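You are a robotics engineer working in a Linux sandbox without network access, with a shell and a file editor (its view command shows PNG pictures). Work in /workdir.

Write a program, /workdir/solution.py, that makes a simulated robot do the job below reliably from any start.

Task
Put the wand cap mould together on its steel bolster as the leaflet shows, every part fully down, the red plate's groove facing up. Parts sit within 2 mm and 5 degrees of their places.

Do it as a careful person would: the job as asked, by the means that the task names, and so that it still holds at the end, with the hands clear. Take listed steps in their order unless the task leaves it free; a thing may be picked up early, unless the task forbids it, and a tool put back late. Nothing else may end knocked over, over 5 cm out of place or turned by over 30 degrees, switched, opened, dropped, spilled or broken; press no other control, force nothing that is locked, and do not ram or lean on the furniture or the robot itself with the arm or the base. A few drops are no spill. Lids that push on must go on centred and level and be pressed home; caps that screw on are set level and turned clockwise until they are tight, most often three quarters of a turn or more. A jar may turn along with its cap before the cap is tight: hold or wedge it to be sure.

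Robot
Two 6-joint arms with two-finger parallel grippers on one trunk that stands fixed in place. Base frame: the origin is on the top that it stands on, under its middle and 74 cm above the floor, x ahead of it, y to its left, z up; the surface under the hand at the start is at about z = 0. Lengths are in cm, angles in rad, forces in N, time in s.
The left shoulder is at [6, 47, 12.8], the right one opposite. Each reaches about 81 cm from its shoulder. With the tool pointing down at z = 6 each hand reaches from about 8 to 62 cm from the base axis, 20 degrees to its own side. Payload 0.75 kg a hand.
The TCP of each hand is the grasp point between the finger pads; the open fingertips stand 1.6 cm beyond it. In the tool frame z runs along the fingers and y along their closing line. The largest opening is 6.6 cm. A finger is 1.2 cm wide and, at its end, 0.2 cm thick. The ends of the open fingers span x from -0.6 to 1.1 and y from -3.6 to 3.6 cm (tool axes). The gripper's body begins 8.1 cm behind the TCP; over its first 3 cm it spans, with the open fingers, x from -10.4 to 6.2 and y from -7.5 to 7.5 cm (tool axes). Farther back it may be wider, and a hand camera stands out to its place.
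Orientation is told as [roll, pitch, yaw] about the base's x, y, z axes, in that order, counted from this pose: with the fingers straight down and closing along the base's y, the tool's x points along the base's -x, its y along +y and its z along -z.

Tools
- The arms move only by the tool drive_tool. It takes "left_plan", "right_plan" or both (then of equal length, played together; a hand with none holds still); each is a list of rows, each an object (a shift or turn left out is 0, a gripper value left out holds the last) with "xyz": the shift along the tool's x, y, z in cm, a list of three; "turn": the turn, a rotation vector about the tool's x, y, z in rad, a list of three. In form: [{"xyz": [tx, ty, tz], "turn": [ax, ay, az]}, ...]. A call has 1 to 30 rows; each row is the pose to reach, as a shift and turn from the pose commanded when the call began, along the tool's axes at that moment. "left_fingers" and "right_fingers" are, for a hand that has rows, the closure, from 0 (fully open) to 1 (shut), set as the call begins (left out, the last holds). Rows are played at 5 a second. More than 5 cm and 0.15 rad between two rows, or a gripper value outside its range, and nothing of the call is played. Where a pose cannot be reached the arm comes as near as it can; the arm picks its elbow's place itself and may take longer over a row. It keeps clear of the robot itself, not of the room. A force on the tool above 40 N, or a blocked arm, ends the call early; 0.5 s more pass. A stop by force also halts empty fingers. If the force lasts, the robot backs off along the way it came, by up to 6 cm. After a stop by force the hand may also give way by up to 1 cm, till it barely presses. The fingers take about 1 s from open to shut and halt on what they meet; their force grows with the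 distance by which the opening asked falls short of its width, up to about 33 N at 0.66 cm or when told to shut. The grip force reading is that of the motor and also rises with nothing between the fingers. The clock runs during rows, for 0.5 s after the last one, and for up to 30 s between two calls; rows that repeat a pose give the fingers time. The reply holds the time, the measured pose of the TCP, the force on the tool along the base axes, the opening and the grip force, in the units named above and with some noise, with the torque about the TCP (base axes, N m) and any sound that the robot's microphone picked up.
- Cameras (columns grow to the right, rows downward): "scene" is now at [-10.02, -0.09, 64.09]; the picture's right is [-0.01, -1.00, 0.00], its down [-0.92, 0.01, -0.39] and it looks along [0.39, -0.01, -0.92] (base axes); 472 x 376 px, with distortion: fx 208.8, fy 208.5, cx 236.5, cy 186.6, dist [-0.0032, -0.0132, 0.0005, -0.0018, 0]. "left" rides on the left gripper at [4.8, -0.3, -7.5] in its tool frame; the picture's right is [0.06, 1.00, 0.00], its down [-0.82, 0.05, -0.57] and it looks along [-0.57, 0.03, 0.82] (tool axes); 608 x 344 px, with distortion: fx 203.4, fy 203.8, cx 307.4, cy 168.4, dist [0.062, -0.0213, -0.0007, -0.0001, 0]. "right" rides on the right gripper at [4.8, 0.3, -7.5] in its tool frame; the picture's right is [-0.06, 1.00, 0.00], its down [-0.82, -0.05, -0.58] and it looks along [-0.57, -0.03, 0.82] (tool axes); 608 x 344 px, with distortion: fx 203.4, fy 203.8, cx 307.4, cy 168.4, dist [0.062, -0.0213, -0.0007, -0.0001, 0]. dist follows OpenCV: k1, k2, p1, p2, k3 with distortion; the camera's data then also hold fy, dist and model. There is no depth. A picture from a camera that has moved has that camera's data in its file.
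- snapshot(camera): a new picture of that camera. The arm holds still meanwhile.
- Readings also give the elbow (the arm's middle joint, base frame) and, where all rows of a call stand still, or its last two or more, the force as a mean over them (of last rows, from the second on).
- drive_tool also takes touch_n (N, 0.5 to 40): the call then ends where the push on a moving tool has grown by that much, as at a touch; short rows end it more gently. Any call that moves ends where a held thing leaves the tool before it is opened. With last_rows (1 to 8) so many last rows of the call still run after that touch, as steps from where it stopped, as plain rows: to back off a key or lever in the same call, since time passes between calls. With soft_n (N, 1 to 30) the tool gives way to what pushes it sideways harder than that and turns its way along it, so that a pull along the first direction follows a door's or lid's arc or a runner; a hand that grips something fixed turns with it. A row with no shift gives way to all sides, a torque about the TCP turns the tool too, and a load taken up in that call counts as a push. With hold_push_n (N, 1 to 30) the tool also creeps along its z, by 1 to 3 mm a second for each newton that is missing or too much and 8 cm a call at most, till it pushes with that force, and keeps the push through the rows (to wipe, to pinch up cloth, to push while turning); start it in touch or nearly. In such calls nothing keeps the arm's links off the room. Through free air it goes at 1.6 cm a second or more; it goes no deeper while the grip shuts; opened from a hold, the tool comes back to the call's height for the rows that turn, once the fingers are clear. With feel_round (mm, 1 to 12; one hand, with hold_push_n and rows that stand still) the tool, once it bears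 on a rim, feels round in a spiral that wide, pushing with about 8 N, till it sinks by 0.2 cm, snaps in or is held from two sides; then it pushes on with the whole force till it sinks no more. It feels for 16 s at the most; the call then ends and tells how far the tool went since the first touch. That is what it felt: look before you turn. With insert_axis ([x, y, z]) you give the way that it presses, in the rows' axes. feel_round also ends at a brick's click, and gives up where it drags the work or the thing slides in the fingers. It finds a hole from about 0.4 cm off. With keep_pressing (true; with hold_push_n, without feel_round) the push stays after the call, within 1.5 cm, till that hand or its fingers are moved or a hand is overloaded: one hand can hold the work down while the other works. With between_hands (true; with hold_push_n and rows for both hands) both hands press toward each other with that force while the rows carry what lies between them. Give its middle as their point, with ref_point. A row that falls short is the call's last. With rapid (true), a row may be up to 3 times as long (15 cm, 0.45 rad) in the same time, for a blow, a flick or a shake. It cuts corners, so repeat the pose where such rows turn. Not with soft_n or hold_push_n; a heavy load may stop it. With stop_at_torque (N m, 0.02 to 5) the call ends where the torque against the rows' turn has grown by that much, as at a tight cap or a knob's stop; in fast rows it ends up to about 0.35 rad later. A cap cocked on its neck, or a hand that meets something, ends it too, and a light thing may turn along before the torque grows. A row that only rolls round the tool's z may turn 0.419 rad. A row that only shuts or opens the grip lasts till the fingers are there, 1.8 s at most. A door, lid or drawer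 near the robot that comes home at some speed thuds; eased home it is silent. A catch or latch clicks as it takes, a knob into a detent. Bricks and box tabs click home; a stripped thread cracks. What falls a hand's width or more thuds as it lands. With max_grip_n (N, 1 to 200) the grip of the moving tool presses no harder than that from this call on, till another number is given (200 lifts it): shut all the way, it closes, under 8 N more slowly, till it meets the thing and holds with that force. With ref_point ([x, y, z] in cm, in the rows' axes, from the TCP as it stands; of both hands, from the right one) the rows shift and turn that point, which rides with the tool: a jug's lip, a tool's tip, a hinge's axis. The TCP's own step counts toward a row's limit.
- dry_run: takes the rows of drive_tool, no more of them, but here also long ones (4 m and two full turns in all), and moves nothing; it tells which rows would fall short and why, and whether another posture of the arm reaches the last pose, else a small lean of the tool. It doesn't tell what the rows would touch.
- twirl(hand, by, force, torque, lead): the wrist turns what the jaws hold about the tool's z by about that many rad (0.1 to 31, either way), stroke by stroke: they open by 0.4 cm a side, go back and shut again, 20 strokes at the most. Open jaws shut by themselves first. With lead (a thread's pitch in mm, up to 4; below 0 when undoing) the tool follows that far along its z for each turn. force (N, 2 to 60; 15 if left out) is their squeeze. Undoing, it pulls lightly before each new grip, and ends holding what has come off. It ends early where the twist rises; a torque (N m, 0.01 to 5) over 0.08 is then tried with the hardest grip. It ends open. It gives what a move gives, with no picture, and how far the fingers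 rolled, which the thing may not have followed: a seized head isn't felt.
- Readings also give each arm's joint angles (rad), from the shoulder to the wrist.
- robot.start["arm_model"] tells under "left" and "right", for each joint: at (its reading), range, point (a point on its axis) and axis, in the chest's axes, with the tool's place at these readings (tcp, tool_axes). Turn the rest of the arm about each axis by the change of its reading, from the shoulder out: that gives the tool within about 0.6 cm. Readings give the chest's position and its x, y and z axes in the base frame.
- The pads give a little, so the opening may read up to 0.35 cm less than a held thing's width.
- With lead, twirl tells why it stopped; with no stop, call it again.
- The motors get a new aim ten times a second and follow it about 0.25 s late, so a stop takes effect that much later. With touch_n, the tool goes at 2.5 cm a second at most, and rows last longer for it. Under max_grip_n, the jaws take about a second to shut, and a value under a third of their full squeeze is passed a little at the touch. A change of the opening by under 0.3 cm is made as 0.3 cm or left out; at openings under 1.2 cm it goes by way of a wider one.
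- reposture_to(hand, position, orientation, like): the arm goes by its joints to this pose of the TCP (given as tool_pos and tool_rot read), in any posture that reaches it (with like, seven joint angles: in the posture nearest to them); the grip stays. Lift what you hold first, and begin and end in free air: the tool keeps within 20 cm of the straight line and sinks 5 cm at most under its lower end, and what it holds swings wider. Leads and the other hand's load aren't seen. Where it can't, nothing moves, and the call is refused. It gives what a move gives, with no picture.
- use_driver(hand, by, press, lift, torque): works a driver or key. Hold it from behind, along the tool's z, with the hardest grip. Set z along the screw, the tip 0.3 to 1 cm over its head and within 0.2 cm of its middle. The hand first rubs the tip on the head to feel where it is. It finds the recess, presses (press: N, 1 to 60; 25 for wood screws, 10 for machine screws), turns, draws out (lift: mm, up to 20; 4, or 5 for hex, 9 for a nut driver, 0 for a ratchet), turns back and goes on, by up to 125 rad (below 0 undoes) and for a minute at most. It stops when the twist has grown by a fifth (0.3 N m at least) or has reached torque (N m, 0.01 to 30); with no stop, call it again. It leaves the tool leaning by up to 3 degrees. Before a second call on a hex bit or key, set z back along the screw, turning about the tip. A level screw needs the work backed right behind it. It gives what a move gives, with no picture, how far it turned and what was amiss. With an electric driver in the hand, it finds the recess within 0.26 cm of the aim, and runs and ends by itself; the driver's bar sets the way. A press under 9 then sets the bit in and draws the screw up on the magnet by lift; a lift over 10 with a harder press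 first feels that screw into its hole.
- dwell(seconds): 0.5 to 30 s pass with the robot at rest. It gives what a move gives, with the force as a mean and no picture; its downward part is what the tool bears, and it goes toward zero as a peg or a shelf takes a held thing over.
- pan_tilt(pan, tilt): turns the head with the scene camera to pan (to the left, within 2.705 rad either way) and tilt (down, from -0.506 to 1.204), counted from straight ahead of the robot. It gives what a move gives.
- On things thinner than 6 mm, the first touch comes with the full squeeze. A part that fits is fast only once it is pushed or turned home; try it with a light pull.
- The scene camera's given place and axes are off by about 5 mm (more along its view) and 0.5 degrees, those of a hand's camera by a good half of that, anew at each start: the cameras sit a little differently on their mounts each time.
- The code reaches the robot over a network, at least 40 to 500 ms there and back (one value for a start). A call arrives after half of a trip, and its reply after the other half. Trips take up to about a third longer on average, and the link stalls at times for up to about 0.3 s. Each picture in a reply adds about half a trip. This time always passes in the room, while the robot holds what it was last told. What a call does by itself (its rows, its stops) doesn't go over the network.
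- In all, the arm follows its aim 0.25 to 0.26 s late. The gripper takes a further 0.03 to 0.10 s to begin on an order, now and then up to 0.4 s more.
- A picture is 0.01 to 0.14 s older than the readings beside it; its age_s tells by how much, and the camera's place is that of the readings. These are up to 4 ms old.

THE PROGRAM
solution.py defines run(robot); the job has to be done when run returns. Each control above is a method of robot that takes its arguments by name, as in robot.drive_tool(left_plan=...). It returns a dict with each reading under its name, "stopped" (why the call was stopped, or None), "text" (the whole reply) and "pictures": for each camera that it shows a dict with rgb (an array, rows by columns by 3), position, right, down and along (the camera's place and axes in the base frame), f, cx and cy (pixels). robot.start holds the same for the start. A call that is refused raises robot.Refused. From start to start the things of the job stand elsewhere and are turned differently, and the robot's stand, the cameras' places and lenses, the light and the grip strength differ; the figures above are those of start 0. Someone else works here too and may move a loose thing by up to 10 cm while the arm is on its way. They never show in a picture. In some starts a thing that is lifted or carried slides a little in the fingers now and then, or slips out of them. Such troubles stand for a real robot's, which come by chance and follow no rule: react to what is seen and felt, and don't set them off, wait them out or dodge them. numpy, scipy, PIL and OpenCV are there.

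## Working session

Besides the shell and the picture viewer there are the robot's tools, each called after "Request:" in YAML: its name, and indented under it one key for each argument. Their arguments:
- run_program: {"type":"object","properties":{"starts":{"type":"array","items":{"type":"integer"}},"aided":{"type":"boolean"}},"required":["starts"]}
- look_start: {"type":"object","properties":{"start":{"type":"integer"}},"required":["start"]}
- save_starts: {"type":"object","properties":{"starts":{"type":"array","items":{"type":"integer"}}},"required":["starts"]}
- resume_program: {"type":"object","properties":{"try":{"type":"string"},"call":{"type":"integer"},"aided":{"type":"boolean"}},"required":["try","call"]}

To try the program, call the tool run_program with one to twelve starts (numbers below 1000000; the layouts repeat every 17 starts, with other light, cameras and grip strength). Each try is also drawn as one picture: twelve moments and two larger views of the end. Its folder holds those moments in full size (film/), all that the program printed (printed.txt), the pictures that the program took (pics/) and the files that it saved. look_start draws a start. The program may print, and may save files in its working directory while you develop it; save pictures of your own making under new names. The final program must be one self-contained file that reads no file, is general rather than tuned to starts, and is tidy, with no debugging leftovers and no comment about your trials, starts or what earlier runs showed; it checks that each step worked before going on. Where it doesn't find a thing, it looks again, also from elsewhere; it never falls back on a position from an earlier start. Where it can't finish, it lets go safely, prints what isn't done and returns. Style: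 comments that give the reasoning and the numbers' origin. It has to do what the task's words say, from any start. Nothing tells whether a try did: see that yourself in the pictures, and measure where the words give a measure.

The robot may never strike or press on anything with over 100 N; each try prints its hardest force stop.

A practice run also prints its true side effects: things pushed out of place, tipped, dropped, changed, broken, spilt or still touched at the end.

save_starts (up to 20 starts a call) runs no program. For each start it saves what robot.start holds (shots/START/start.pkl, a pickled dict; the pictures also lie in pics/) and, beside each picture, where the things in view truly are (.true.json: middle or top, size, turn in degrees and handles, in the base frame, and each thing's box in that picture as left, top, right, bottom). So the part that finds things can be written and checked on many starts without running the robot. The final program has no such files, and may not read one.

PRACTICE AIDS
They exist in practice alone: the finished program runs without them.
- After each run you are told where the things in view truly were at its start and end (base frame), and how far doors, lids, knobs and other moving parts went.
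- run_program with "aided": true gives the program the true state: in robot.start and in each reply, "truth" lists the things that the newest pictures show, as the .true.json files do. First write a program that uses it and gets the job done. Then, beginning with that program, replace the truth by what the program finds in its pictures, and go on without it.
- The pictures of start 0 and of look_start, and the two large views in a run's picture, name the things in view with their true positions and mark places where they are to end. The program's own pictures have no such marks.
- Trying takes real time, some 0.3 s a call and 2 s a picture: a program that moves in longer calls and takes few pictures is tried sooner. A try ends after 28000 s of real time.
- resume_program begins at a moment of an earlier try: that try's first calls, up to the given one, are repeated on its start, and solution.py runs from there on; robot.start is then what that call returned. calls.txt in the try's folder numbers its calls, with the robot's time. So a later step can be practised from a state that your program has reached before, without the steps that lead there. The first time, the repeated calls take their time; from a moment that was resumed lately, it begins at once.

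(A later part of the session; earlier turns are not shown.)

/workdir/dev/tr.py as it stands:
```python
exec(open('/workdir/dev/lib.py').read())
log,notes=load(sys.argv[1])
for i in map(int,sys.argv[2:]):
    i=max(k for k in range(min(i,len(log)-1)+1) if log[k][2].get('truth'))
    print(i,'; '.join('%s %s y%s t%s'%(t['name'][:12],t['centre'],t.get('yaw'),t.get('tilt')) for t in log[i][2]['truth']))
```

Request:
run_program:
  starts: [51,52,53,54,55,56,57,58,59,60,61,62]
  aided: true

```text
start 51: the program ran to its end; ended at 1482 s after 867 calls; force stops 0; side effects: none; picture: runs/021_start51/film.png
truly, at the start (base frame, cm): mould bolster middle [32.4, 2.9, 1.2], turned -89.0 degrees; gold stripper plate middle [34.8, 36.0, 2.1], turned 0.0 degrees; silver cavity plate middle [22.6, -4.7, 1.1], turned -97.0 degrees; red runner plate middle [34.8, 44.5, 2.1], turned 0.0 degrees; blue top plate middle [34.8, 27.5, 2.3], turned 0.0 degrees; core pin middle [15.6, -8.9, 2.3], turned -10.0 degrees; core pin middle [43.0, -14.4, 2.3], turned 23.0 degrees; core pin middle [8.6, -27.7, 2.3], turned -112.0 degrees; core pin middle [18.3, -22.5, 2.3], turned -127.0 degrees; guide pillar middle [36.8, -14.5, 4.1], turned -90.0 degrees; guide bush middle [36.8, -24.9, 1.7], turned -90.0 degrees; guide pillar middle [36.8, -19.7, 4.1], turned -90.0 degrees; guide bush middle [41.8, 3.5, 1.1], turned 3.0 degrees; sprue bush middle [24.1, -36.6, 1.4], turned -138.0 degrees; locating ring middle [37.7, -45.0, 0.6], turned -167.0 degrees; core rack middle [33.8, -25.3, 0.7], turned -90.0 degrees
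truly, at the end (base frame, cm): mould bolster middle [32.4, 2.9, 1.2], turned -89.0 degrees; gold stripper plate middle [32.4, 2.8, 2.9], turned 91.0 degrees; silver cavity plate middle [32.5, 2.8, 4.5], turned -88.0 degrees; red runner plate middle [32.4, 2.8, 6.1], turned 92.0 degrees; blue top plate middle [32.4, 2.8, 7.3], turned 92.0 degrees; guide pillar middle [32.2, 9.6, 4.3], turned 56.0 degrees; guide pillar middle [32.6, -4.0, 4.3], turned 15.0 degrees; sprue bush middle [32.4, 2.8, 8.1], turned 92.0 degrees; locating ring middle [32.4, 2.9, 8.6], turned -112.0 degrees; blue hose plug middle [47.1, 50.2, 0.7], turned 180.0 degrees; black hose plug middle [47.1, -45.7, 0.7], turned 0.0 degrees; plate board middle [34.8, 31.7, 0.8], turned -90.0 degrees; blue hose plug middle [51.5, 50.2, 0.7], turned -180.0 degrees; black hose plug middle [51.5, -45.7, 0.7], turned 0.0 degrees; blue air hose middle [49.3, 39.1, 0.4]; core rack middle [33.8, -25.3, 0.7], turned -90.0 degrees
The mould is assembled.
real 1405 s, cpu 154 s

start 52: the program ran to its end; ended at 1515 s after 799 calls; force stops 0; side effects: none; picture: runs/021_start52/film.png
truly, at the start (base frame, cm): mould bolster middle [29.3, 2.8, 1.2], turned -78.0 degrees; gold stripper plate middle [34.3, 36.2, 2.1], turned -1.0 degrees; silver cavity plate middle [34.0, 19.2, 2.7], turned -1.0 degrees; red runner plate middle [34.5, 44.7, 2.1], turned -1.0 degrees; blue top plate middle [34.2, 27.7, 2.3], turned -1.0 degrees; core pin middle [32.6, -47.4, 2.3], turned 16.0 degrees; core pin middle [40.8, 4.4, 2.3], turned 48.0 degrees; core pin middle [15.5, -34.2, 2.3], turned -44.0 degrees; core pin middle [21.1, -34.4, 2.3], turned -180.0 degrees; guide pillar middle [35.2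, -13.1, 4.1], turned -89.0 degrees; guide bush middle [35.4, -23.5, 1.7], turned -89.0 degrees; guide pillar middle [35.3, -18.3, 4.1], turned -89.0 degrees; guide bush middle [42.7, -34.8, 1.1], turned -5.0 degrees; sprue bush middle [10.8, -23.9, 1.4], turned -153.0 degrees; locating ring middle [41.7, -16.1, 0.6], turned -59.0 degrees; core rack middle [32.4, -23.9, 0.7], turned -89.0 degrees
truly, at the end (base frame, cm): mould bolster middle [29.3, 2.8, 1.2], turned -78.0 degrees; gold stripper plate middle [29.3, 2.8, 2.9], turned 102.0 degrees; silver cavity plate middle [29.3, 2.8, 4.5], turned 102.0 degrees; red runner plate middle [29.3, 2.7, 6.1], turned 102.0 degrees; blue top plate middle [29.3, 2.8, 7.3], turned 102.0 degrees; guide pillar middle [27.9, 9.4, 4.3], turned 74.0 degrees; guide pillar middle [30.7, -3.9, 4.3], turned -152.0 degrees; sprue bush middle [29.3, 2.8, 8.1], turned 124.0 degrees; locating ring middle [29.3, 2.8, 8.6], turned -3.0 degrees; blue hose plug middle [47.1, 50.2, 0.7], turned 180.0 degrees; plate board middle [34.2, 31.9, 0.8], turned -91.0 degrees; black hose plug middle [47.1, -45.7, 0.7], turned 0.0 degrees; blue hose plug middle [51.5, 50.2, 0.7], turned -180.0 degrees; blue air hose middle [49.3, 39.1, 0.4]; black hose plug middle [51.5, -45.7, 0.7], turned 0.0 degrees; blue hose plug middle [55.6, 50.2, 0.7], turned 180.0 degrees
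The mould is assembled.
real 1359 s, cpu 127 s

start 53: the program ran to its end; ended at 1937 s after 1182 calls; force stops 0; side effects: none; picture: runs/021_start53/film.png
truly, at the start (base frame, cm): mould bolster middle [29.2, 1.1, 1.2], turned -87.0 degrees; gold stripper plate middle [33.3, 36.1, 2.1], turned -5.0 degrees; silver cavity plate middle [31.9, 19.2, 2.7], turned -5.0 degrees; red runner plate middle [34.0, 44.6, 2.1], turned -5.0 degrees; blue top plate middle [32.6, 27.7, 2.3], turned -5.0 degrees; core pin middle [23.8, -44.1, 2.3], turned -151.0 degrees; core pin middle [43.0, -25.9, 2.3], turned 47.0 degrees; core pin middle [21.9, -24.0, 2.3], turned 101.0 degrees; core pin middle [14.0, -23.3, 2.3], turned -28.0 degrees; guide pillar middle [36.8, -14.5, 4.1], turned -90.0 degrees; guide bush middle [36.8, -24.9, 1.7], turned -90.0 degrees; guide pillar middle [36.8, -19.7, 4.1], turned -90.0 degrees; guide bush middle [39.8, 0.8, 1.1], turned -119.0 degrees; sprue bush middle [24.5, -35.6, 1.4], turned -176.0 degrees; locating ring middle [42.8, -35.0, 0.6], turned -80.0 degrees; plate board middle [32.9, 31.9, 0.8], turned -95.0 degrees
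truly, at the end (base frame, cm): mould bolster middle [29.2, 1.1, 1.2], turned -87.0 degrees; gold stripper plate middle [29.3, 1.1, 2.9], turned 93.0 degrees; silver cavity plate middle [29.3, 1.0, 4.5], turned 93.0 degrees; red runner plate middle [29.2, 1.0, 6.1], turned 93.0 degrees; blue top plate middle [29.2, 1.0, 7.3], turned 93.0 degrees; guide pillar middle [28.9, 7.8, 4.3], turned 81.0 degrees; guide pillar middle [29.6, -5.8, 4.3], turned -33.0 degrees; sprue bush middle [29.2, 1.0, 8.1], turned 81.0 degrees; locating ring middle [29.2, 1.1, 8.6], turned -32.0 degrees; blue hose plug middle [47.1, 50.2, 0.7], turned 180.0 degrees; plate board middle [32.9, 31.9, 0.8], turned -95.0 degrees; blue hose plug middle [51.5, 50.2, 0.7], turned -180.0 degrees; black hose plug middle [47.1, -45.7, 0.7], turned 0.0 degrees; blue air hose middle [49.3, 39.1, 0.4]; blue hose plug middle [55.6, 50.2, 0.7], turned 180.0 degrees; black hose plug middle [51.5, -45.7, 0.7], turned 0.0 degrees
guide bush: the right arm was stopped: stopped in row 10 (right hand): the held thing left the tool; the commanded pose is now the measured one
guide bush: no guide bush is to be found
guide bush: no guide bush is to be found
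guide bush: no guide bush is to be found
The mould is assembled.
real 1740 s, cpu 221 s

start 54: the program ran to its end; ended at 1580 s after 823 calls; force stops 2, the hardest at 49 N; side effects: mould runner is still touched; picture: runs/021_start54/film.png
truly, at the start (base frame, cm): mould bolster middle [31.1, 2.5, 1.2], turned -114.0 degrees; gold stripper plate middle [33.9, 36.1, 2.1], turned -3.0 degrees; silver cavity plate middle [33.0, 19.1, 2.7], turned -3.0 degrees; red runner plate middle [34.3, 44.6, 2.1], turned -3.0 degrees; blue top plate middle [33.4, 27.6, 2.3], turned -3.0 degrees; core pin middle [44.2, -38.1, 2.3], turned 23.0 degrees; core pin middle [54.2, -22.8, 2.3], turned 13.0 degrees; core pin middle [16.8, -33.6, 2.3], turned -94.0 degrees; core pin middle [21.4, -23.5, 2.3], turned -18.0 degrees; guide pillar middle [36.8, -14.5, 4.1], turned -90.0 degrees; guide bush middle [36.8, -24.9, 1.7], turned -90.0 degrees; guide pillar middle [36.8, -19.7, 4.1], turned -90.0 degrees; guide bush middle [44.6, -23.4, 1.1], turned 92.0 degrees; sprue bush middle [11.0, -28.6, 1.4], turned 8.0 degrees; locating ring middle [38.6, -45.9, 0.6], turned 119.0 degrees; core rack middle [33.8, -25.3, 0.7], turned -90.0 degrees
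truly, at the end (base frame, cm): mould bolster middle [23.8, 1.6, 1.2], turned -129.0 degrees; gold stripper plate middle [23.8, 1.7, 3.8], turned 50.0 degrees; silver cavity plate middle [17.6, 3.2, 4.5], turned 104.0 degrees; red runner plate middle [12.1, 29.9, 0.8], turned 0.0 degrees; blue top plate middle [33.4, 27.6, 2.3], turned -3.0 degrees; core pin middle [24.6, 2.6, 3.1], turned -45.0 degrees; core pin middle [23.0, 0.6, 3.1], turned 105.0 degrees; core pin middle [26.3, 4.6, 3.1], turned -179.0 degrees; guide pillar middle [28.2, 6.9, 4.4], turned 167.0 degrees; guide bush middle [28.1, 6.9, 4.9], turned 137.0 degrees; guide pillar middle [19.3, -3.2, 5.6], turned -138.0 degrees; sprue bush middle [11.0, -28.6, 1.4], turned 8.0 degrees; locating ring middle [38.6, -45.9, 0.6], turned 119.0 degrees; plate board middle [33.7, 31.9, 0.8], turned -93.0 degrees; black hose plug middle [47.1, -45.7, 0.7], turned 0.0 degrees; black hose plug middle [51.5, -45.7, 0.7], turned 0.0 degrees
red plate: the mould is not where it was
red plate: the mould is not where it was
red plate: the mould is not where it was
red plate: the mould is not where it was
red plate: the mould is not where it was
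red plate: the mould is not where it was
red plate: the mould is not where it was
red plate: the mould is not where it was
red plate: the mould is not where it was
Stopped: the left arm was stopped: stopped in row 3 (left hand): the force on the tool passed its limit at 49 N (the readings are from after the stop); the commanded pose is now the measured one
Not done: red plate, blue plate, sprue bush, locating ring
real 1425 s, cpu 140 s

start 55: the program ran to its end; ended at 1220 s after 736 calls; force stops 0; side effects: none; picture: runs/021_start55/film.png
truly, at the start (base frame, cm): mould bolster middle [26.8, -2.7, 1.2], turned -90.0 degrees; gold stripper plate middle [29.8, 31.0, 2.1], turned 0.0 degrees; silver cavity plate middle [15.3, -11.3, 1.1], turned -100.0 degrees; red runner plate middle [29.8, 39.5, 2.1], turned 0.0 degrees; blue top plate middle [29.8, 22.5, 2.3], turned 0.0 degrees; core pin middle [37.1, 0.0, 2.3], turned 38.0 degrees; core pin middle [22.0, -14.8, 2.3], turned 50.0 degrees; core pin middle [20.4, -27.7, 2.3], turned -35.0 degrees; core pin middle [5.9, -30.3, 2.3], turned -51.0 degrees; guide pillar middle [31.8, -19.5, 4.1], turned -90.0 degrees; guide bush middle [31.8, -29.9, 1.7], turned -90.0 degrees; guide pillar middle [31.8, -24.7, 4.1], turned -90.0 degrees; guide bush middle [39.8, -30.0, 1.1], turned -44.0 degrees; sprue bush middle [13.6, -30.3, 1.4], turned -178.0 degrees; locating ring middle [21.5, -48.1, 0.6], turned -41.0 degrees; mould leaflet middle [54.9, 0.2, 13.3], turned -82.0 degrees
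truly, at the end (base frame, cm): mould bolster middle [26.8, -2.7, 1.2], turned -90.0 degrees; gold stripper plate middle [26.8, -2.7, 2.9], turned 90.0 degrees; silver cavity plate middle [26.8, -2.6, 4.5], turned 90.0 degrees; red runner plate middle [26.8, -2.6, 6.1], turned 90.0 degrees; blue top plate middle [26.7, -2.7, 7.3], turned 90.0 degrees; guide pillar middle [26.8, 4.1, 4.3], turned 134.0 degrees; guide pillar middle [26.8, -9.5, 4.3], turned -74.0 degrees; sprue bush middle [26.7, -2.7, 8.1], turned 93.0 degrees; locating ring middle [26.7, -2.7, 8.6], turned 154.0 degrees; black hose plug middle [42.1, -50.7, 0.7], turned 0.0 degrees; blue hose plug middle [42.1, 45.2, 0.7], turned 180.0 degrees; black hose plug middle [46.5, -50.7, 0.7], turned 0.0 degrees; blue hose plug middle [46.5, 45.2, 0.7], turned -180.0 degrees; core rack middle [28.8, -30.3, 0.7], turned -90.0 degrees; black air hose middle [44.3, -39.5, 0.4]; black hose plug middle [50.6, -50.7, 0.7], turned 0.0 degrees
silver plate: the silver plate is not where it was
The mould is assembled.
real 1207 s, cpu 138 s

start 56: the program ran to its end; ended at 1460 s after 797 calls; force stops 0; side effects: none; picture: runs/021_start56/film.png
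truly, at the start (base frame, cm): mould bolster middle [29.6, 1.7, 1.2], turned -81.0 degrees; gold stripper plate middle [34.8, 36.0, 2.1], turned 0.0 degrees; silver cavity plate middle [34.8, 19.0, 2.7], turned 0.0 degrees; red runner plate middle [34.8, 44.5, 2.1], turned 0.0 degrees; blue top plate middle [34.8, 27.5, 2.3], turned 0.0 degrees; core pin middle [27.3, -43.9, 2.3], turned 105.0 degrees; core pin middle [41.8, -25.2, 2.3], turned 163.0 degrees; core pin middle [18.4, -21.8, 2.3], turned -147.0 degrees; core pin middle [13.6, -25.0, 2.3], turned -39.0 degrees; guide pillar middle [36.8, -14.5, 4.1], turned -90.0 degrees; guide bush middle [36.8, -24.9, 1.7], turned -90.0 degrees; guide pillar middle [36.8, -19.7, 4.1], turned -90.0 degrees; guide bush middle [42.9, -9.7, 1.1], turned 170.0 degrees; sprue bush middle [14.2, -36.4, 1.4], turned -165.0 degrees; locating ring middle [42.4, -16.4, 1.3], turned 1.0 degrees; core rack middle [33.8, -25.3, 0.7], turned -90.0 degrees
truly, at the end (base frame, cm): mould bolster middle [29.6, 1.7, 1.2], turned -82.0 degrees; gold stripper plate middle [29.6, 1.7, 2.9], turned -82.0 degrees; silver cavity plate middle [29.7, 1.7, 4.5], turned 98.0 degrees; red runner plate middle [29.6, 1.6, 6.1], turned 98.0 degrees; blue top plate middle [29.6, 1.6, 7.3], turned 98.0 degrees; guide pillar middle [28.6, 8.4, 4.3], turned 83.0 degrees; guide pillar middle [30.6, -5.1, 4.3], turned -142.0 degrees; sprue bush middle [29.6, 1.7, 8.1], turned 87.0 degrees; locating ring middle [29.5, 1.7, 8.6], turned 48.0 degrees; blue hose plug middle [47.1, 50.2, 0.7], turned 180.0 degrees; black hose plug middle [47.1, -45.7, 0.7], turned 0.0 degrees; plate board middle [34.8, 31.7, 0.8], turned -90.0 degrees; blue hose plug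 middle [51.5, 50.2, 0.7], turned -180.0 degrees; black hose plug middle [51.5, -45.7, 0.7], turned 0.0 degrees; blue air hose middle [49.3, 39.1, 0.4]; blue hose plug middle [55.6, 50.2, 0.7], turned 180.0 degrees
locating ring: the right arm was stopped: stopped in row 9 (right hand): the held thing left the tool; the commanded pose is now the measured one
The mould is assembled.
real 1354 s, cpu 144 s

start 57: the program ran to its end; ended at 1315 s after 787 calls; force stops 0; side effects: none; picture: runs/021_start57/film.png
truly, at the start (base frame, cm): mould bolster middle [31.8, 2.5, 1.2], turned -72.0 degrees; gold stripper plate middle [34.8, 35.9, 2.1], turned 0.0 degrees; silver cavity plate middle [34.8, 18.9, 2.7], turned 0.0 degrees; red runner plate middle [34.8, 44.4, 2.1], turned 0.0 degrees; blue top plate middle [34.8, 27.4, 2.3], turned 0.0 degrees; core pin middle [42.5, -8.1, 2.3], turned -170.0 degrees; core pin middle [41.6, -42.9, 2.3], turned 121.0 degrees; core pin middle [15.9, -22.3, 2.3], turned -127.0 degrees; core pin middle [15.9, -32.7, 2.3], turned -112.0 degrees; guide pillar middle [36.8, -14.5, 4.1], turned -90.0 degrees; guide bush middle [36.8, -24.9, 1.7], turned -90.0 degrees; guide pillar middle [36.8, -19.7, 4.1], turned -90.0 degrees; guide bush middle [16.0, -2.3, 1.1], turned -93.0 degrees; sprue bush middle [21.8, -22.1, 1.4], turned 19.0 degrees; locating ring middle [45.9, -31.4, 1.0], turned 108.0 degrees; core rack middle [33.8, -25.3, 0.7], turned -90.0 degrees
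truly, at the end (base frame, cm): mould bolster middle [31.8, 2.5, 1.2], turned -72.0 degrees; gold stripper plate middle [31.8, 2.5, 2.9], turned 108.0 degrees; silver cavity plate middle [31.8, 2.5, 4.5], turned 108.0 degrees; red runner plate middle [31.8, 2.5, 6.1], turned 108.0 degrees; blue top plate middle [31.7, 2.5, 7.3], turned 108.0 degrees; guide pillar middle [29.6, 9.0, 4.3], turned 79.0 degrees; guide pillar middle [33.9, -3.9, 4.3], turned -167.0 degrees; sprue bush middle [31.7, 2.4, 8.1], turned 176.0 degrees; locating ring middle [31.7, 2.4, 8.6], turned 177.0 degrees; black hose plug middle [47.1, -45.7, 0.7], turned 0.0 degrees; blue hose plug middle [47.1, 50.2, 0.7], turned 180.0 degrees; plate board middle [34.8, 31.7, 0.8], turned -90.0 degrees; black hose plug middle [51.5, -45.7, 0.7], turned 0.0 degrees; blue hose plug middle [51.5, 50.2, 0.7], turned -180.0 degrees; core rack middle [33.8, -25.3, 0.7], turned -90.0 degrees; blue air hose middle [49.3, 39.0, 0.4]
blue plate: the left arm was stopped: stopped in row 16 (left hand): the held thing left the tool; the commanded pose is now the measured one
The mould is assembled.
real 1288 s, cpu 125 s

start 58: the program ran to its end; ended at 1975 s after 906 calls; force stops 0; side effects: none; picture: runs/021_start58/film.png
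truly, at the start (base frame, cm): mould bolster middle [32.7, -3.3, 1.2], turned -89.0 degrees; gold stripper plate middle [34.8, 31.0, 2.1], turned 0.0 degrees; silver cavity plate middle [34.8, 14.0, 2.7], turned 0.0 degrees; red runner plate middle [34.8, 39.5, 2.1], turned 0.0 degrees; blue top plate middle [34.8, 22.5, 2.3], turned 0.0 degrees; core pin middle [24.7, -0.5, 2.3], turned -87.0 degrees; core pin middle [41.9, 0.1, 2.3], turned 173.0 degrees; core pin middle [30.0, -29.9, 2.9], turned -90.0 degrees; core pin middle [14.1, -25.5, 2.3], turned -30.0 degrees; guide pillar middle [36.6, -19.4, 4.1], turned -90.0 degrees; guide bush middle [36.6, -29.8, 1.7], turned -90.0 degrees; guide pillar middle [36.6, -24.6, 4.1], turned -90.0 degrees; guide bush middle [21.7, -46.2, 1.1], turned 178.0 degrees; sprue bush middle [13.6, -33.7, 1.4], turned 117.0 degrees; locating ring middle [45.4, -34.7, 0.9], turned 60.0 degrees; core rack middle [33.6, -30.2, 0.7], turned -90.0 degrees
truly, at the end (base frame, cm): mould bolster middle [32.7, -3.3, 1.2], turned -89.0 degrees; gold stripper plate middle [34.8, 31.0, 2.1], turned 0.0 degrees; silver cavity plate middle [34.8, 14.0, 2.7], turned 0.0 degrees; red runner plate middle [34.8, 39.5, 2.1], turned 0.0 degrees; blue top plate middle [34.8, 22.5, 2.3], turned 0.0 degrees; core pin middle [32.6, 0.6, 3.1], turned -147.0 degrees; core pin middle [32.7, -2.0, 3.1], turned 118.0 degrees; core pin middle [32.7, -4.6, 3.1], turned 173.0 degrees; core pin middle [24.5, -18.1, 0.9], turned 86.0 degrees; guide pillar middle [32.5, 3.5, 4.3], turned 126.0 degrees; guide bush middle [36.6, -29.8, 1.7], turned -90.0 degrees; guide pillar middle [32.9, -10.1, 4.3], turned -73.0 degrees; guide bush middle [21.7, -46.2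, 1.1], turned 178.0 degrees; sprue bush middle [13.6, -33.7, 1.4], turned 117.0 degrees; locating ring middle [45.4, -34.7, 0.9], turned 60.0 degrees; blue hose plug middle [47.1, 45.2, 0.7], turned 180.0 degrees
core pin: the right arm was stopped: stopped in row 13 (right hand): the held thing left the tool; the commanded pose is now the measured one
core pin: the core pin cannot be gripped as it lies
core pin: the core pin is not where it was
core pin: no core pin is to be found
core pin: the core pin cannot be gripped as it lies
core pin: the core pin cannot be gripped as it lies
core pin: no core pin is to be found
core pin: the core pin is not where it was
core pin: the core pin is not where it was
core pin: no grip takes the core pin where it has to go
Not done: core pin, gold plate, silver plate, guide bush, guide bush, red plate, blue plate, sprue bush, locating ring
real 2501 s, cpu 1143 s

start 59: the program ran to its end; ended at 1409 s after 781 calls; force stops 0; side effects: none; picture: runs/021_start59/film.png
truly, at the start (base frame, cm): mould bolster middle [31.8, 0.4, 1.2], turned -88.0 degrees; gold stripper plate middle [34.8, 35.9, 2.1], turned 0.0 degrees; silver cavity plate middle [34.8, 18.9, 2.7], turned 0.0 degrees; red runner plate middle [34.8, 44.4, 2.1], turned 0.0 degrees; blue top plate middle [34.8, 27.4, 2.3], turned 0.0 degrees; core pin middle [17.6, -2.9, 2.3], turned 161.0 degrees; core pin middle [45.6, -18.9, 2.3], turned -92.0 degrees; core pin middle [7.8, -22.9, 2.3], turned -63.0 degrees; core pin middle [6.3, -30.5, 2.3], turned -66.0 degrees; guide pillar middle [36.8, -14.5, 4.1], turned -90.0 degrees; guide bush middle [36.8, -24.9, 1.7], turned -90.0 degrees; guide pillar middle [36.8, -19.7, 4.1],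 turned -90.0 degrees; guide bush middle [29.6, -47.3, 1.1], turned 42.0 degrees; sprue bush middle [12.7, -20.9, 1.4], turned -65.0 degrees; locating ring middle [40.8, -31.7, 1.7], turned -168.0 degrees; core rack middle [33.8, -25.3, 0.7], turned -90.0 degrees
truly, at the end (base frame, cm): mould bolster middle [31.8, 0.4, 1.2], turned -88.0 degrees; gold stripper plate middle [31.8, 0.4, 2.9], turned 92.0 degrees; silver cavity plate middle [31.9, 0.4, 4.5], turned 92.0 degrees; red runner plate middle [31.8, 0.5, 6.1], turned 92.0 degrees; blue top plate middle [31.8, 0.4, 7.3], turned 91.0 degrees; guide pillar middle [31.6, 7.2, 4.3], turned 64.0 degrees; guide pillar middle [32.0, -6.4, 4.3], turned -148.0 degrees; sprue bush middle [31.8, 0.4, 8.1], turned -151.0 degrees; locating ring middle [31.8, 0.4, 8.6], turned -108.0 degrees; blue hose plug middle [47.1, 50.2, 0.7], turned 180.0 degrees; plate board middle [34.8, 31.7, 0.8], turned -90.0 degrees; blue hose plug middle [51.5, 50.2, 0.7], turned -180.0 degrees; black hose plug middle [47.1, -45.7, 0.7], turned 0.0 degrees; blue air hose middle [49.3, 39.0, 0.4]; blue hose plug middle [55.6, 50.2, 0.7], turned 180.0 degrees; black hose plug middle [51.5, -45.7, 0.7], turned 0.0 degrees
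The mould is assembled.
real 1317 s, cpu 136 s

start 60: the program ran to its end; ended at 1238 s after 756 calls; force stops 0; side effects: none; picture: runs/021_start60/film.png
truly, at the start (base frame, cm): mould bolster middle [25.8, 1.6, 1.2], turned -84.0 degrees; gold stripper plate middle [29.8, 36.0, 2.1], turned 0.0 degrees; silver cavity plate middle [36.8, 9.2, 2.0], turned 95.0 degrees; red runner plate middle [29.8, 44.5, 2.1], turned 0.0 degrees; blue top plate middle [29.8, 27.5, 2.3], turned 0.0 degrees; core pin middle [47.7, -24.3, 2.3], turned 153.0 degrees; core pin middle [41.0, -20.4, 2.3], turned 170.0 degrees; core pin middle [10.6, -23.8, 2.3], turned -70.0 degrees; core pin middle [20.2, -22.0, 2.3], turned 116.0 degrees; guide pillar middle [31.8, -14.5, 4.1], turned -90.0 degrees; guide bush middle [31.8, -24.9, 1.7], turned -90.0 degrees; guide pillar middle [31.8, -19.7, 4.1], turned -90.0 degrees; guide bush middle [25.7, -43.8, 1.1], turned -21.0 degrees; sprue bush middle [14.5, -32.4, 1.4], turned -44.0 degrees; locating ring middle [35.3, -40.2, 1.5], turned 158.0 degrees; core rack middle [28.8, -25.3, 0.7], turned -90.0 degrees
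truly, at the end (base frame, cm): mould bolster middle [25.8, 1.6, 1.2], turned -84.0 degrees; gold stripper plate middle [25.8, 1.6, 2.9], turned 96.0 degrees; silver cavity plate middle [25.8, 1.6, 4.5], turned 96.0 degrees; red runner plate middle [25.8, 1.6, 6.1], turned 96.0 degrees; blue top plate middle [25.8, 1.6, 7.3], turned 96.0 degrees; guide pillar middle [25.1, 8.3, 4.3], turned 123.0 degrees; guide pillar middle [26.5, -5.2, 4.3], turned -44.0 degrees; sprue bush middle [25.8, 1.6, 8.1], turned -167.0 degrees; locating ring middle [25.7, 1.6, 8.6], turned 107.0 degrees; blue hose plug middle [42.1, 50.2, 0.7], turned 180.0 degrees; black hose plug middle [42.1, -45.7, 0.7], turned 0.0 degrees; blue hose plug middle [46.5, 50.2, 0.7], turned -180.0 degrees; plate board middle [29.8, 31.7, 0.8], turned -90.0 degrees; black hose plug middle [46.5, -45.7, 0.7], turned 0.0 degrees; blue air hose middle [44.3, 39.0, 0.4]; blue hose plug middle [50.6, 50.2, 0.7], turned 180.0 degrees
locating ring: the locating ring is not where it was
The mould is assembled.
real 1175 s, cpu 128 s

start 61: the program ran to its end; ended at 1536 s after 785 calls; force stops 0; side effects: none; picture: runs/021_start61/film.png
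truly, at the start (base frame, cm): mould bolster middle [32.8, 3.7, 1.2], turned -89.0 degrees; gold stripper plate middle [34.8, 36.0, 2.1], turned 0.0 degrees; silver cavity plate middle [34.8, 19.0, 2.7], turned 0.0 degrees; red runner plate middle [34.8, 44.5, 2.1], turned 0.0 degrees; blue top plate middle [34.8, 27.5, 2.3], turned 0.0 degrees; core pin middle [25.5, 4.8, 2.3], turned 3.0 degrees; core pin middle [41.3, -5.2, 2.3], turned -159.0 degrees; core pin middle [24.9, -26.0, 2.3], turned -173.0 degrees; core pin middle [12.0, -32.7, 2.3], turned -116.0 degrees; guide pillar middle [36.8, -14.5, 4.1], turned -90.0 degrees; guide bush middle [36.8, -24.9, 1.7], turned -90.0 degrees; guide pillar middle [36.8, -19.7, 4.1], turned -90.0 degrees; guide bush middle [13.0, -7.7, 1.1], turned 99.0 degrees; sprue bush middle [13.1, -24.4, 1.4], turned -9.0 degrees; locating ring middle [29.7, -18.9, 2.0], turned -111.0 degrees; core rack middle [33.8, -25.3, 0.7], turned -90.0 degrees
truly, at the end (base frame, cm): mould bolster middle [32.8, 3.7, 1.2], turned -89.0 degrees; gold stripper plate middle [32.9, 3.7, 2.9], turned 91.0 degrees; silver cavity plate middle [33.0, 3.7, 4.5], turned 91.0 degrees; red runner plate middle [32.9, 3.7, 6.1], turned 91.0 degrees; blue top plate middle [32.9, 3.7, 7.3], turned 91.0 degrees; guide pillar middle [32.8, 10.5, 4.3], turned 55.0 degrees; guide pillar middle [33.0, -3.1, 4.3], turned -179.0 degrees; sprue bush middle [32.8, 3.7, 8.1], turned -140.0 degrees; locating ring middle [32.8, 3.7, 8.6], turned -112.0 degrees; blue hose plug middle [47.1, 50.2, 0.7], turned 180.0 degrees; black hose plug middle [47.1, -45.7, 0.7], turned 0.0 degrees; plate board middle [34.8, 31.7, 0.8], turned -90.0 degrees; blue hose plug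 middle [51.5, 50.2, 0.7], turned -180.0 degrees; black hose plug middle [51.5, -45.7, 0.7], turned 0.0 degrees; blue air hose middle [49.3, 39.1, 0.4]; core rack middle [33.8, -25.3, 0.7], turned -90.0 degrees
guide bush: the guide bush is not where it was
The mould is assembled.
real 1406 s, cpu 152 s

start 62: the program ran to its end; ended at 64 s after 27 calls; force stops 0; side effects: none; picture: runs/021_start62/film.png
truly, at the start (base frame, cm): mould bolster middle [29.4, -7.9, 1.2], turned -86.0 degrees; gold stripper plate middle [34.8, 26.0, 2.1], turned 0.0 degrees; silver cavity plate middle [34.8, 9.0, 2.7], turned 0.0 degrees; red runner plate middle [34.8, 34.5, 2.1], turned 0.0 degrees; blue top plate middle [34.8, 17.5, 2.3], turned 0.0 degrees; core pin middle [31.0, -53.9, 2.3], turned -179.0 degrees; core pin middle [45.7, -33.6, 0.9], turned 93.0 degrees; core pin middle [16.6, -33.0, 2.3], turned -73.0 degrees; core pin middle [20.9, -41.0, 2.3], turned -66.0 degrees; guide pillar middle [36.6, -23.1, 4.1], turned -90.0 degrees; guide bush middle [36.6, -33.5, 1.7], turned -90.0 degrees; guide pillar middle [36.6, -28.3, 4.1], turned -90.0 degrees; guide bush middle [14.3, -11.4, 1.1], turned 108.0 degrees; sprue bush middle [22.2, -32.9, 1.4], turned 7.0 degrees; locating ring middle [40.7, -44.4, 1.7], turned -112.0 degrees; core rack middle [33.6, -34.0, 0.7], turned -90.0 degrees
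truly, at the end (base frame, cm): mould bolster middle [29.4, -7.9, 1.2], turned -86.0 degrees; gold stripper plate middle [34.8, 26.0, 2.1], turned 0.0 degrees; silver cavity plate middle [34.8, 9.0, 2.7], turned 0.0 degrees; red runner plate middle [34.8, 34.5, 2.1], turned 0.0 degrees; blue top plate middle [34.8, 17.5, 2.3], turned 0.0 degrees; core pin middle [31.0, -53.9, 2.3], turned -179.0 degrees; core pin middle [45.7, -33.6, 0.9], turned 93.0 degrees; core pin middle [16.6, -33.0, 2.3], turned -73.0 degrees; core pin middle [20.9, -41.0, 2.3], turned -66.0 degrees; guide pillar middle [36.6, -23.1, 4.1], turned -90.0 degrees; guide bush middle [36.6, -33.5, 1.7], turned -90.0 degrees; guide pillar middle [36.6, -28.3, 4.1], turned -90.0 degrees; guide bush middle [14.3, -11.4, 1.1], turned 108.0 degrees; sprue bush middle [22.2, -32.9, 1.4], turned 7.0 degrees; locating ring middle [40.7, -44.4, 1.7], turned -112.0 degrees; plate board middle [34.8, 21.7, 0.8], turned -90.0 degrees
Stopped: the left camera does not make out the bolster
Not done: guide pillar, guide pillar, core pin, core pin, core pin, core pin, gold plate, silver plate, guide bush, guide bush, red plate, blue plate, sprue bush, locating ring
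real 107 s, cpu 20 s
```

```bash
cd /workdir && OMP_NUM_THREADS=1 python dev/odd.py 021_start54 | cut -c1-200
```

```text
== 021_start54 824
243 reached [ 0.01  0.02 -0.24]
616 seat red plate 0.95 [ 0.02  0.01 -0.4   0.4   0.8   0.  ] 0.86
619 seat red plate 0.87 [ 0.03  0.08 -0.18  8.    0.2  -0.  ] 0.72
622 seat red plate 0.85 [ 0.04  0.07 -0.27  7.3  -0.2  -0.  ] 0.76
638 pressed red plate 0.06
643 seat red plate 0.99 [-0.   -0.   -0.38 -0.1   0.9  -0.1 ] 0.87
646 seat red plate 0.88 [ 0.01  0.14  0.17 14.   -0.4  -0.2 ] 0.72
649 seat red plate 0.84 [ 0.02  0.06 -0.27  7.1  -0.1  -0.2 ] 0.77
663 pressed red plate 0.03
668 seat red plate 0.97 [ 0.    0.01 -0.42 -0.3   0.8  -0.2 ] 0.87
671 seat red plate 0.85 [ 0.02  0.15  0.18 13.9  -0.3  -0.2 ] 0.70
674 seat red plate 0.84 [ 0.04  0.06 -0.28  7.   -0.2  -0.2 ] 0.77
693 mould 0.11 [ 0.01 -0.01 -0.04 -0.   -0.    0.1 ] 139
693 TROUBLE the mould is not where it was
704 grip red plate 0.88 [-0.06 -0.    0.09  0.2   7.8  -0.2 ]
704 mould 0.07 [ 0.03 -0.    0.   -0.    0.    0.  ] 139
704 TROUBLE the mould is not where it was
715 mould 0.06 [-0.    0.02 -0.02 -0.   -0.   -0.  ] 154
715 TROUBLE the mould is not where it was
726 mould 0.08 [-0.01  0.01 -0.04  0.   -0.   -0.1 ] 153
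726 TROUBLE the mould is not where it was
737 mould 0.07 [-0.02 -0.09 -0.02  0.   -0.1  -0.1 ] 148
737 TROUBLE the mould is not where it was
748 mould 0.07 [-0.01 -0.04  0.01  0.    0.    0.  ] 152
748 TROUBLE the mould is not where it was
759 mould 0.08 [ 0.03 -0.08 -0.04  0.    0.    0.  ] 145
759 TROUBLE the mould is not where it was
770 mould 0.07 [ 0.01 -0.03 -0.03  0.   -0.   -0.1 ] 148
770 TROUBLE the mould is not where it was
781 mould 0.07 [-0.03 -0.02 -0.06  0.   -0.   -0.  ] 150
781 TROUBLE the mould is not where it was
  max force 822: 36  views in survey 56
```

View /workdir/runs/021_start54/film.png

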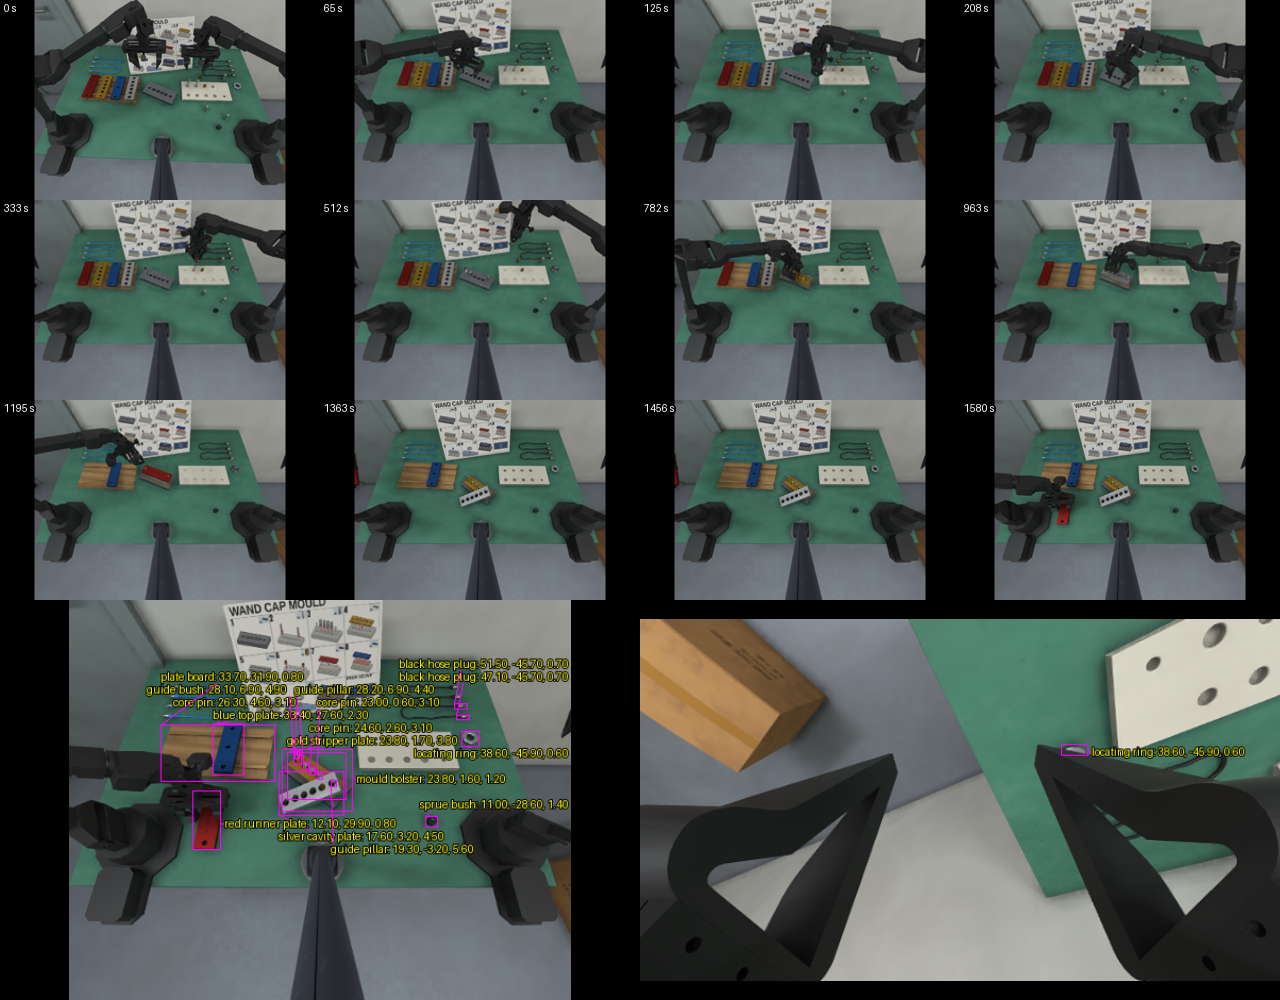

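```bash
cd /workdir && OMP_NUM_THREADS=1 python dev/show.py 021_start54 600 705 -lower | cut -c1-170; OMP_NUM_THREADS=1 python dev/tr.py 021_start54 674 686 693 | tr ';' '\n' | grep -v hose | tr '\n' ';'; OMP_NUM_THREADS=1 python dev/show.py 021_start54 pics 616 619 622 643 646 649
```

```text
609 fit grip red plate @[31.74  2.2   5.71]t1 0.94 [-0.03  0.   -0.01  0.06  0.14  0.07]
609 lowered red plate 0.14 0.41 [2.2] @[ 0.1  -0.1   0.14]t0
616 fit mould bolster @[31.81  2.04  0.06]t0 0.97 [ 0.06  0.07  0.06 -0.01 -0.04 -0.25] 159
616 fit seat red plate @[31.77  2.11  5.2 ]t1 0.95 [ 0.02  0.01 -0.4   0.35  0.85  0.03] 0.86
619 fit mould bolster @[31.78  2.16  0.06]t0 1.00 [-0.04 -0.01  0.06 -0.03  0.    0.01] 139
619 fit seat red plate @[31.83  2.07  5.42]t8 0.87 [ 0.03  0.08 -0.18  8.03  0.19 -0.05] 0.72
622 fit mould bolster @[31.76  2.2  -0.04]t0 1.00 [-0.07 -0.04 -0.04  0.01  0.01 -0.03] 40
622 fit seat red plate @[31.82  2.06  5.33]t7 0.85 [ 0.04  0.07 -0.27  7.29 -0.24 -0.04] 0.76
625 fit mould bolster @[31.8   2.13  0.01]t0 0.97 [-0.01  0.02  0.01 -0.03 -0.07 -0.1 ] 157
638 pressed red plate 0.06 3.46
643 fit mould bolster @[31.81  2.03  0.05]t0 0.98 [ 0.07  0.07  0.05 -0.   -0.05 -0.25] 159
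643 fit seat red plate @[31.77  2.13  5.22]t1 0.99 [-0.   -0.   -0.38 -0.14  0.9  -0.12] 0.87
646 fit mould bolster @[31.82  2.17  0.09]t0 1.00 [-0.06  0.03  0.09 -0.01  0.01  0.  ] 138
646 fit seat red plate @[31.89  2.06  5.77]t14 0.88 [ 0.01  0.14  0.17 13.99 -0.43 -0.18] 0.72
649 fit mould bolster @[31.75  2.2  -0.03]t0 1.00 [-0.05 -0.05 -0.03  0.01 -0.    0.02] 41
649 fit seat red plate @[31.82  2.08  5.33]t7 0.84 [ 0.02  0.06 -0.27  7.14 -0.11 -0.18] 0.77
652 fit mould bolster @[31.76  2.09  0.02]t0 0.96 [ 0.04  0.    0.02 -0.02 -0.07 -0.11] 157
663 pressed red plate 0.03 3.43
668 fit mould bolster @[31.81  2.04  0.05]t0 0.98 [ 0.06  0.06  0.05 -0.01 -0.05 -0.19] 159
668 fit seat red plate @[31.78  2.12  5.18]t1 0.97 [ 0.    0.01 -0.42 -0.32  0.82 -0.16] 0.87
671 fit mould bolster @[31.81  2.16  0.07]t0 1.00 [-0.05  0.01  0.07 -0.04  0.03 -0.  ] 140
671 fit seat red plate @[31.9   2.05  5.78]t14 0.85 [ 0.02  0.15  0.18 13.85 -0.26 -0.22] 0.70
674 fit mould bolster @[31.79  2.21 -0.04]t0 1.00 [-0.08 -0.02 -0.04  0.01 -0.    0.02] 41
674 fit seat red plate @[31.82  2.07  5.32]t7 0.84 [ 0.04  0.06 -0.28  7.   -0.19 -0.18] 0.77
674 plan red plate left @[31.82  2.07  5.32]t7 @[-0.6   0.    1.74]t168
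677 fit pre red plate @[31.81  2.25  5.31]t1 0.95 [-0.17 -0.08  0.   -6.44 -0.48  0.07] 0.95
677 plan red plate left @[31.81  2.25  5.31]t1 @[-0.6   0.    1.74]t168
680 fit pre red plate @[31.81  2.21  5.33]t1 0.95 [ 0.04  0.02  0.01 -1.03  0.08 -0.01] 0.95
687 reached [ 0.05 -0.06 -0.05]
688 fit pre red plate @[31.8  2.2  5.5]t1 0.96 [ 0.02 -0.01  0.17  0.5   0.09  0.03] 0.96
689 shut red plate 5.37
693 fit grip red plate @[21.86  2.59  9.55]t4 0.75 [-0.12 -0.03 -0.03  0.21 -2.43  0.31]
693 fit mould bolster @[31.76  2.12 -0.04]t0 0.11 [ 0.01 -0.01 -0.04 -0.01 -0.    0.08] 139
693 trouble the mould is not where it was
700 scene
700 scan silver plate 1.21 @[17.   3.   3.4]t0
704 fit slid red plate @[24.39 12.2  10.11]t8 0.88 [-0.06 -0.    0.09  0.16  7.82 -0.15]
704 fit grip red plate @[24.39 12.2  10.11]t8 0.88 [-0.06 -0.    0.09  0.16  7.82 -0.15]
704 fit mould bolster @[16.79  3.19  0.  ]t0 0.07 [ 0.03 -0.    0.   -0.01  0.01  0.01] 139
704 trouble the mould is not where it was
674 mould bolste [31.1, 2.5, 1.2] y-114.0 t0; gold strippe [31.1, 2.4, 2.9] y66.0 t0; silver cavit [31.1, 2.5, 4.5] y66.0 t0; red runner p [31.1, 2.4, 6.1] y66.0 t0; blue top pla [33.4, 27.6, 2.3] y-3.0 t0; core pin [29.5, -1.1, 3.1] y72.0 t0; core pin [31.6, 3.6, 3.1] y-28.0 t0; core pin [30.6, 1.3, 3.1] y122.0 t0; core pin [32.7, 6.0, 3.1] y-164.0 t0; guide pillar [33.9, 8.6, 4.3] y-177.0 t0; guide bush [33.9, 8.6, 4.5] y147.0 t0; guide pillar [28.3, -3.8, 4.3] y-126.0 t0; guide bush [28.3, -3.8, 4.5] y66.0 t0; sprue bush [11.0, -28.6, 1.4] y8.0 t0; locating rin [38.6, -45.9, 0.6] y119.0 t0; plate board [33.7, 31.9, 0.8] y-93.0 t0;686 mould bolste [31.1, 2.5, 1.2] y-114.0 t0; gold strippe [31.1, 2.4, 2.9] y66.0 t0; silver cavit [31.1, 2.5, 4.5] y66.0 t0; red runner p [31.1, 2.4, 6.1] y66.0 t0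; blue top pla [33.4, 27.6, 2.3] y-3.0 t0; core pin [29.5, -1.1, 3.1] y72.0 t0; core pin [31.6, 3.6, 3.1] y-28.0 t0; core pin [30.6, 1.3, 3.1] y122.0 t0; core pin [32.7, 6.0, 3.1] y-164.0 t0; guide pillar [33.9, 8.6, 4.3] y-177.0 t0; guide bush [33.9, 8.6, 4.5] y147.0 t0; guide pillar [28.3, -3.8, 4.3] y-126.0 t0; guide bush [28.3, -3.8, 4.5] y66.0 t0; sprue bush [11.0, -28.6, 1.4] y8.0 t0; locating rin [38.6, -45.9, 0.6] y119.0 t0; mould leafle [58.5, 3.5, 13.3] y-79.0 t0;693 mould bolste [23.8, 1.4, 1.2] y-129.0 t0; gold strippe [23.7, 1.5, 3.9] y50.0 t7; silver cavit [21.3, 2.7, 8.5] y69.0 t5; red runner p [21.2, 2.6, 10.2] y68.0 t4; blue top pla [33.4, 27.6, 2.3] y-3.0 t0; core pin [21.3, -1.6, 3.1] y57.0 t3; core pin [24.6, 2.5, 3.1] y-44.0 t2; core pin [23.0, 0.4, 3.1] y106.0 t2; core pin [26.2, 4.5, 3.1] y-178.0 t1; guide pillar [28.0, 6.7, 4.4] y172.0 t2; guide bush [28.0, 6.7, 5.0] y139.0 t3; guide pillar [19.2, -3.7, 5.7] y-137.0 t8; guide bush [18.9, -3.6, 7.8] y69.0 t6; sprue bush [11.0, -28.6, 1.4] y8.0 t0; locating rin [38.6, -45.9, 0.6] y119.0 t0; core rack [33.8, -25.3, 0.7] y-90.0 t0;
```

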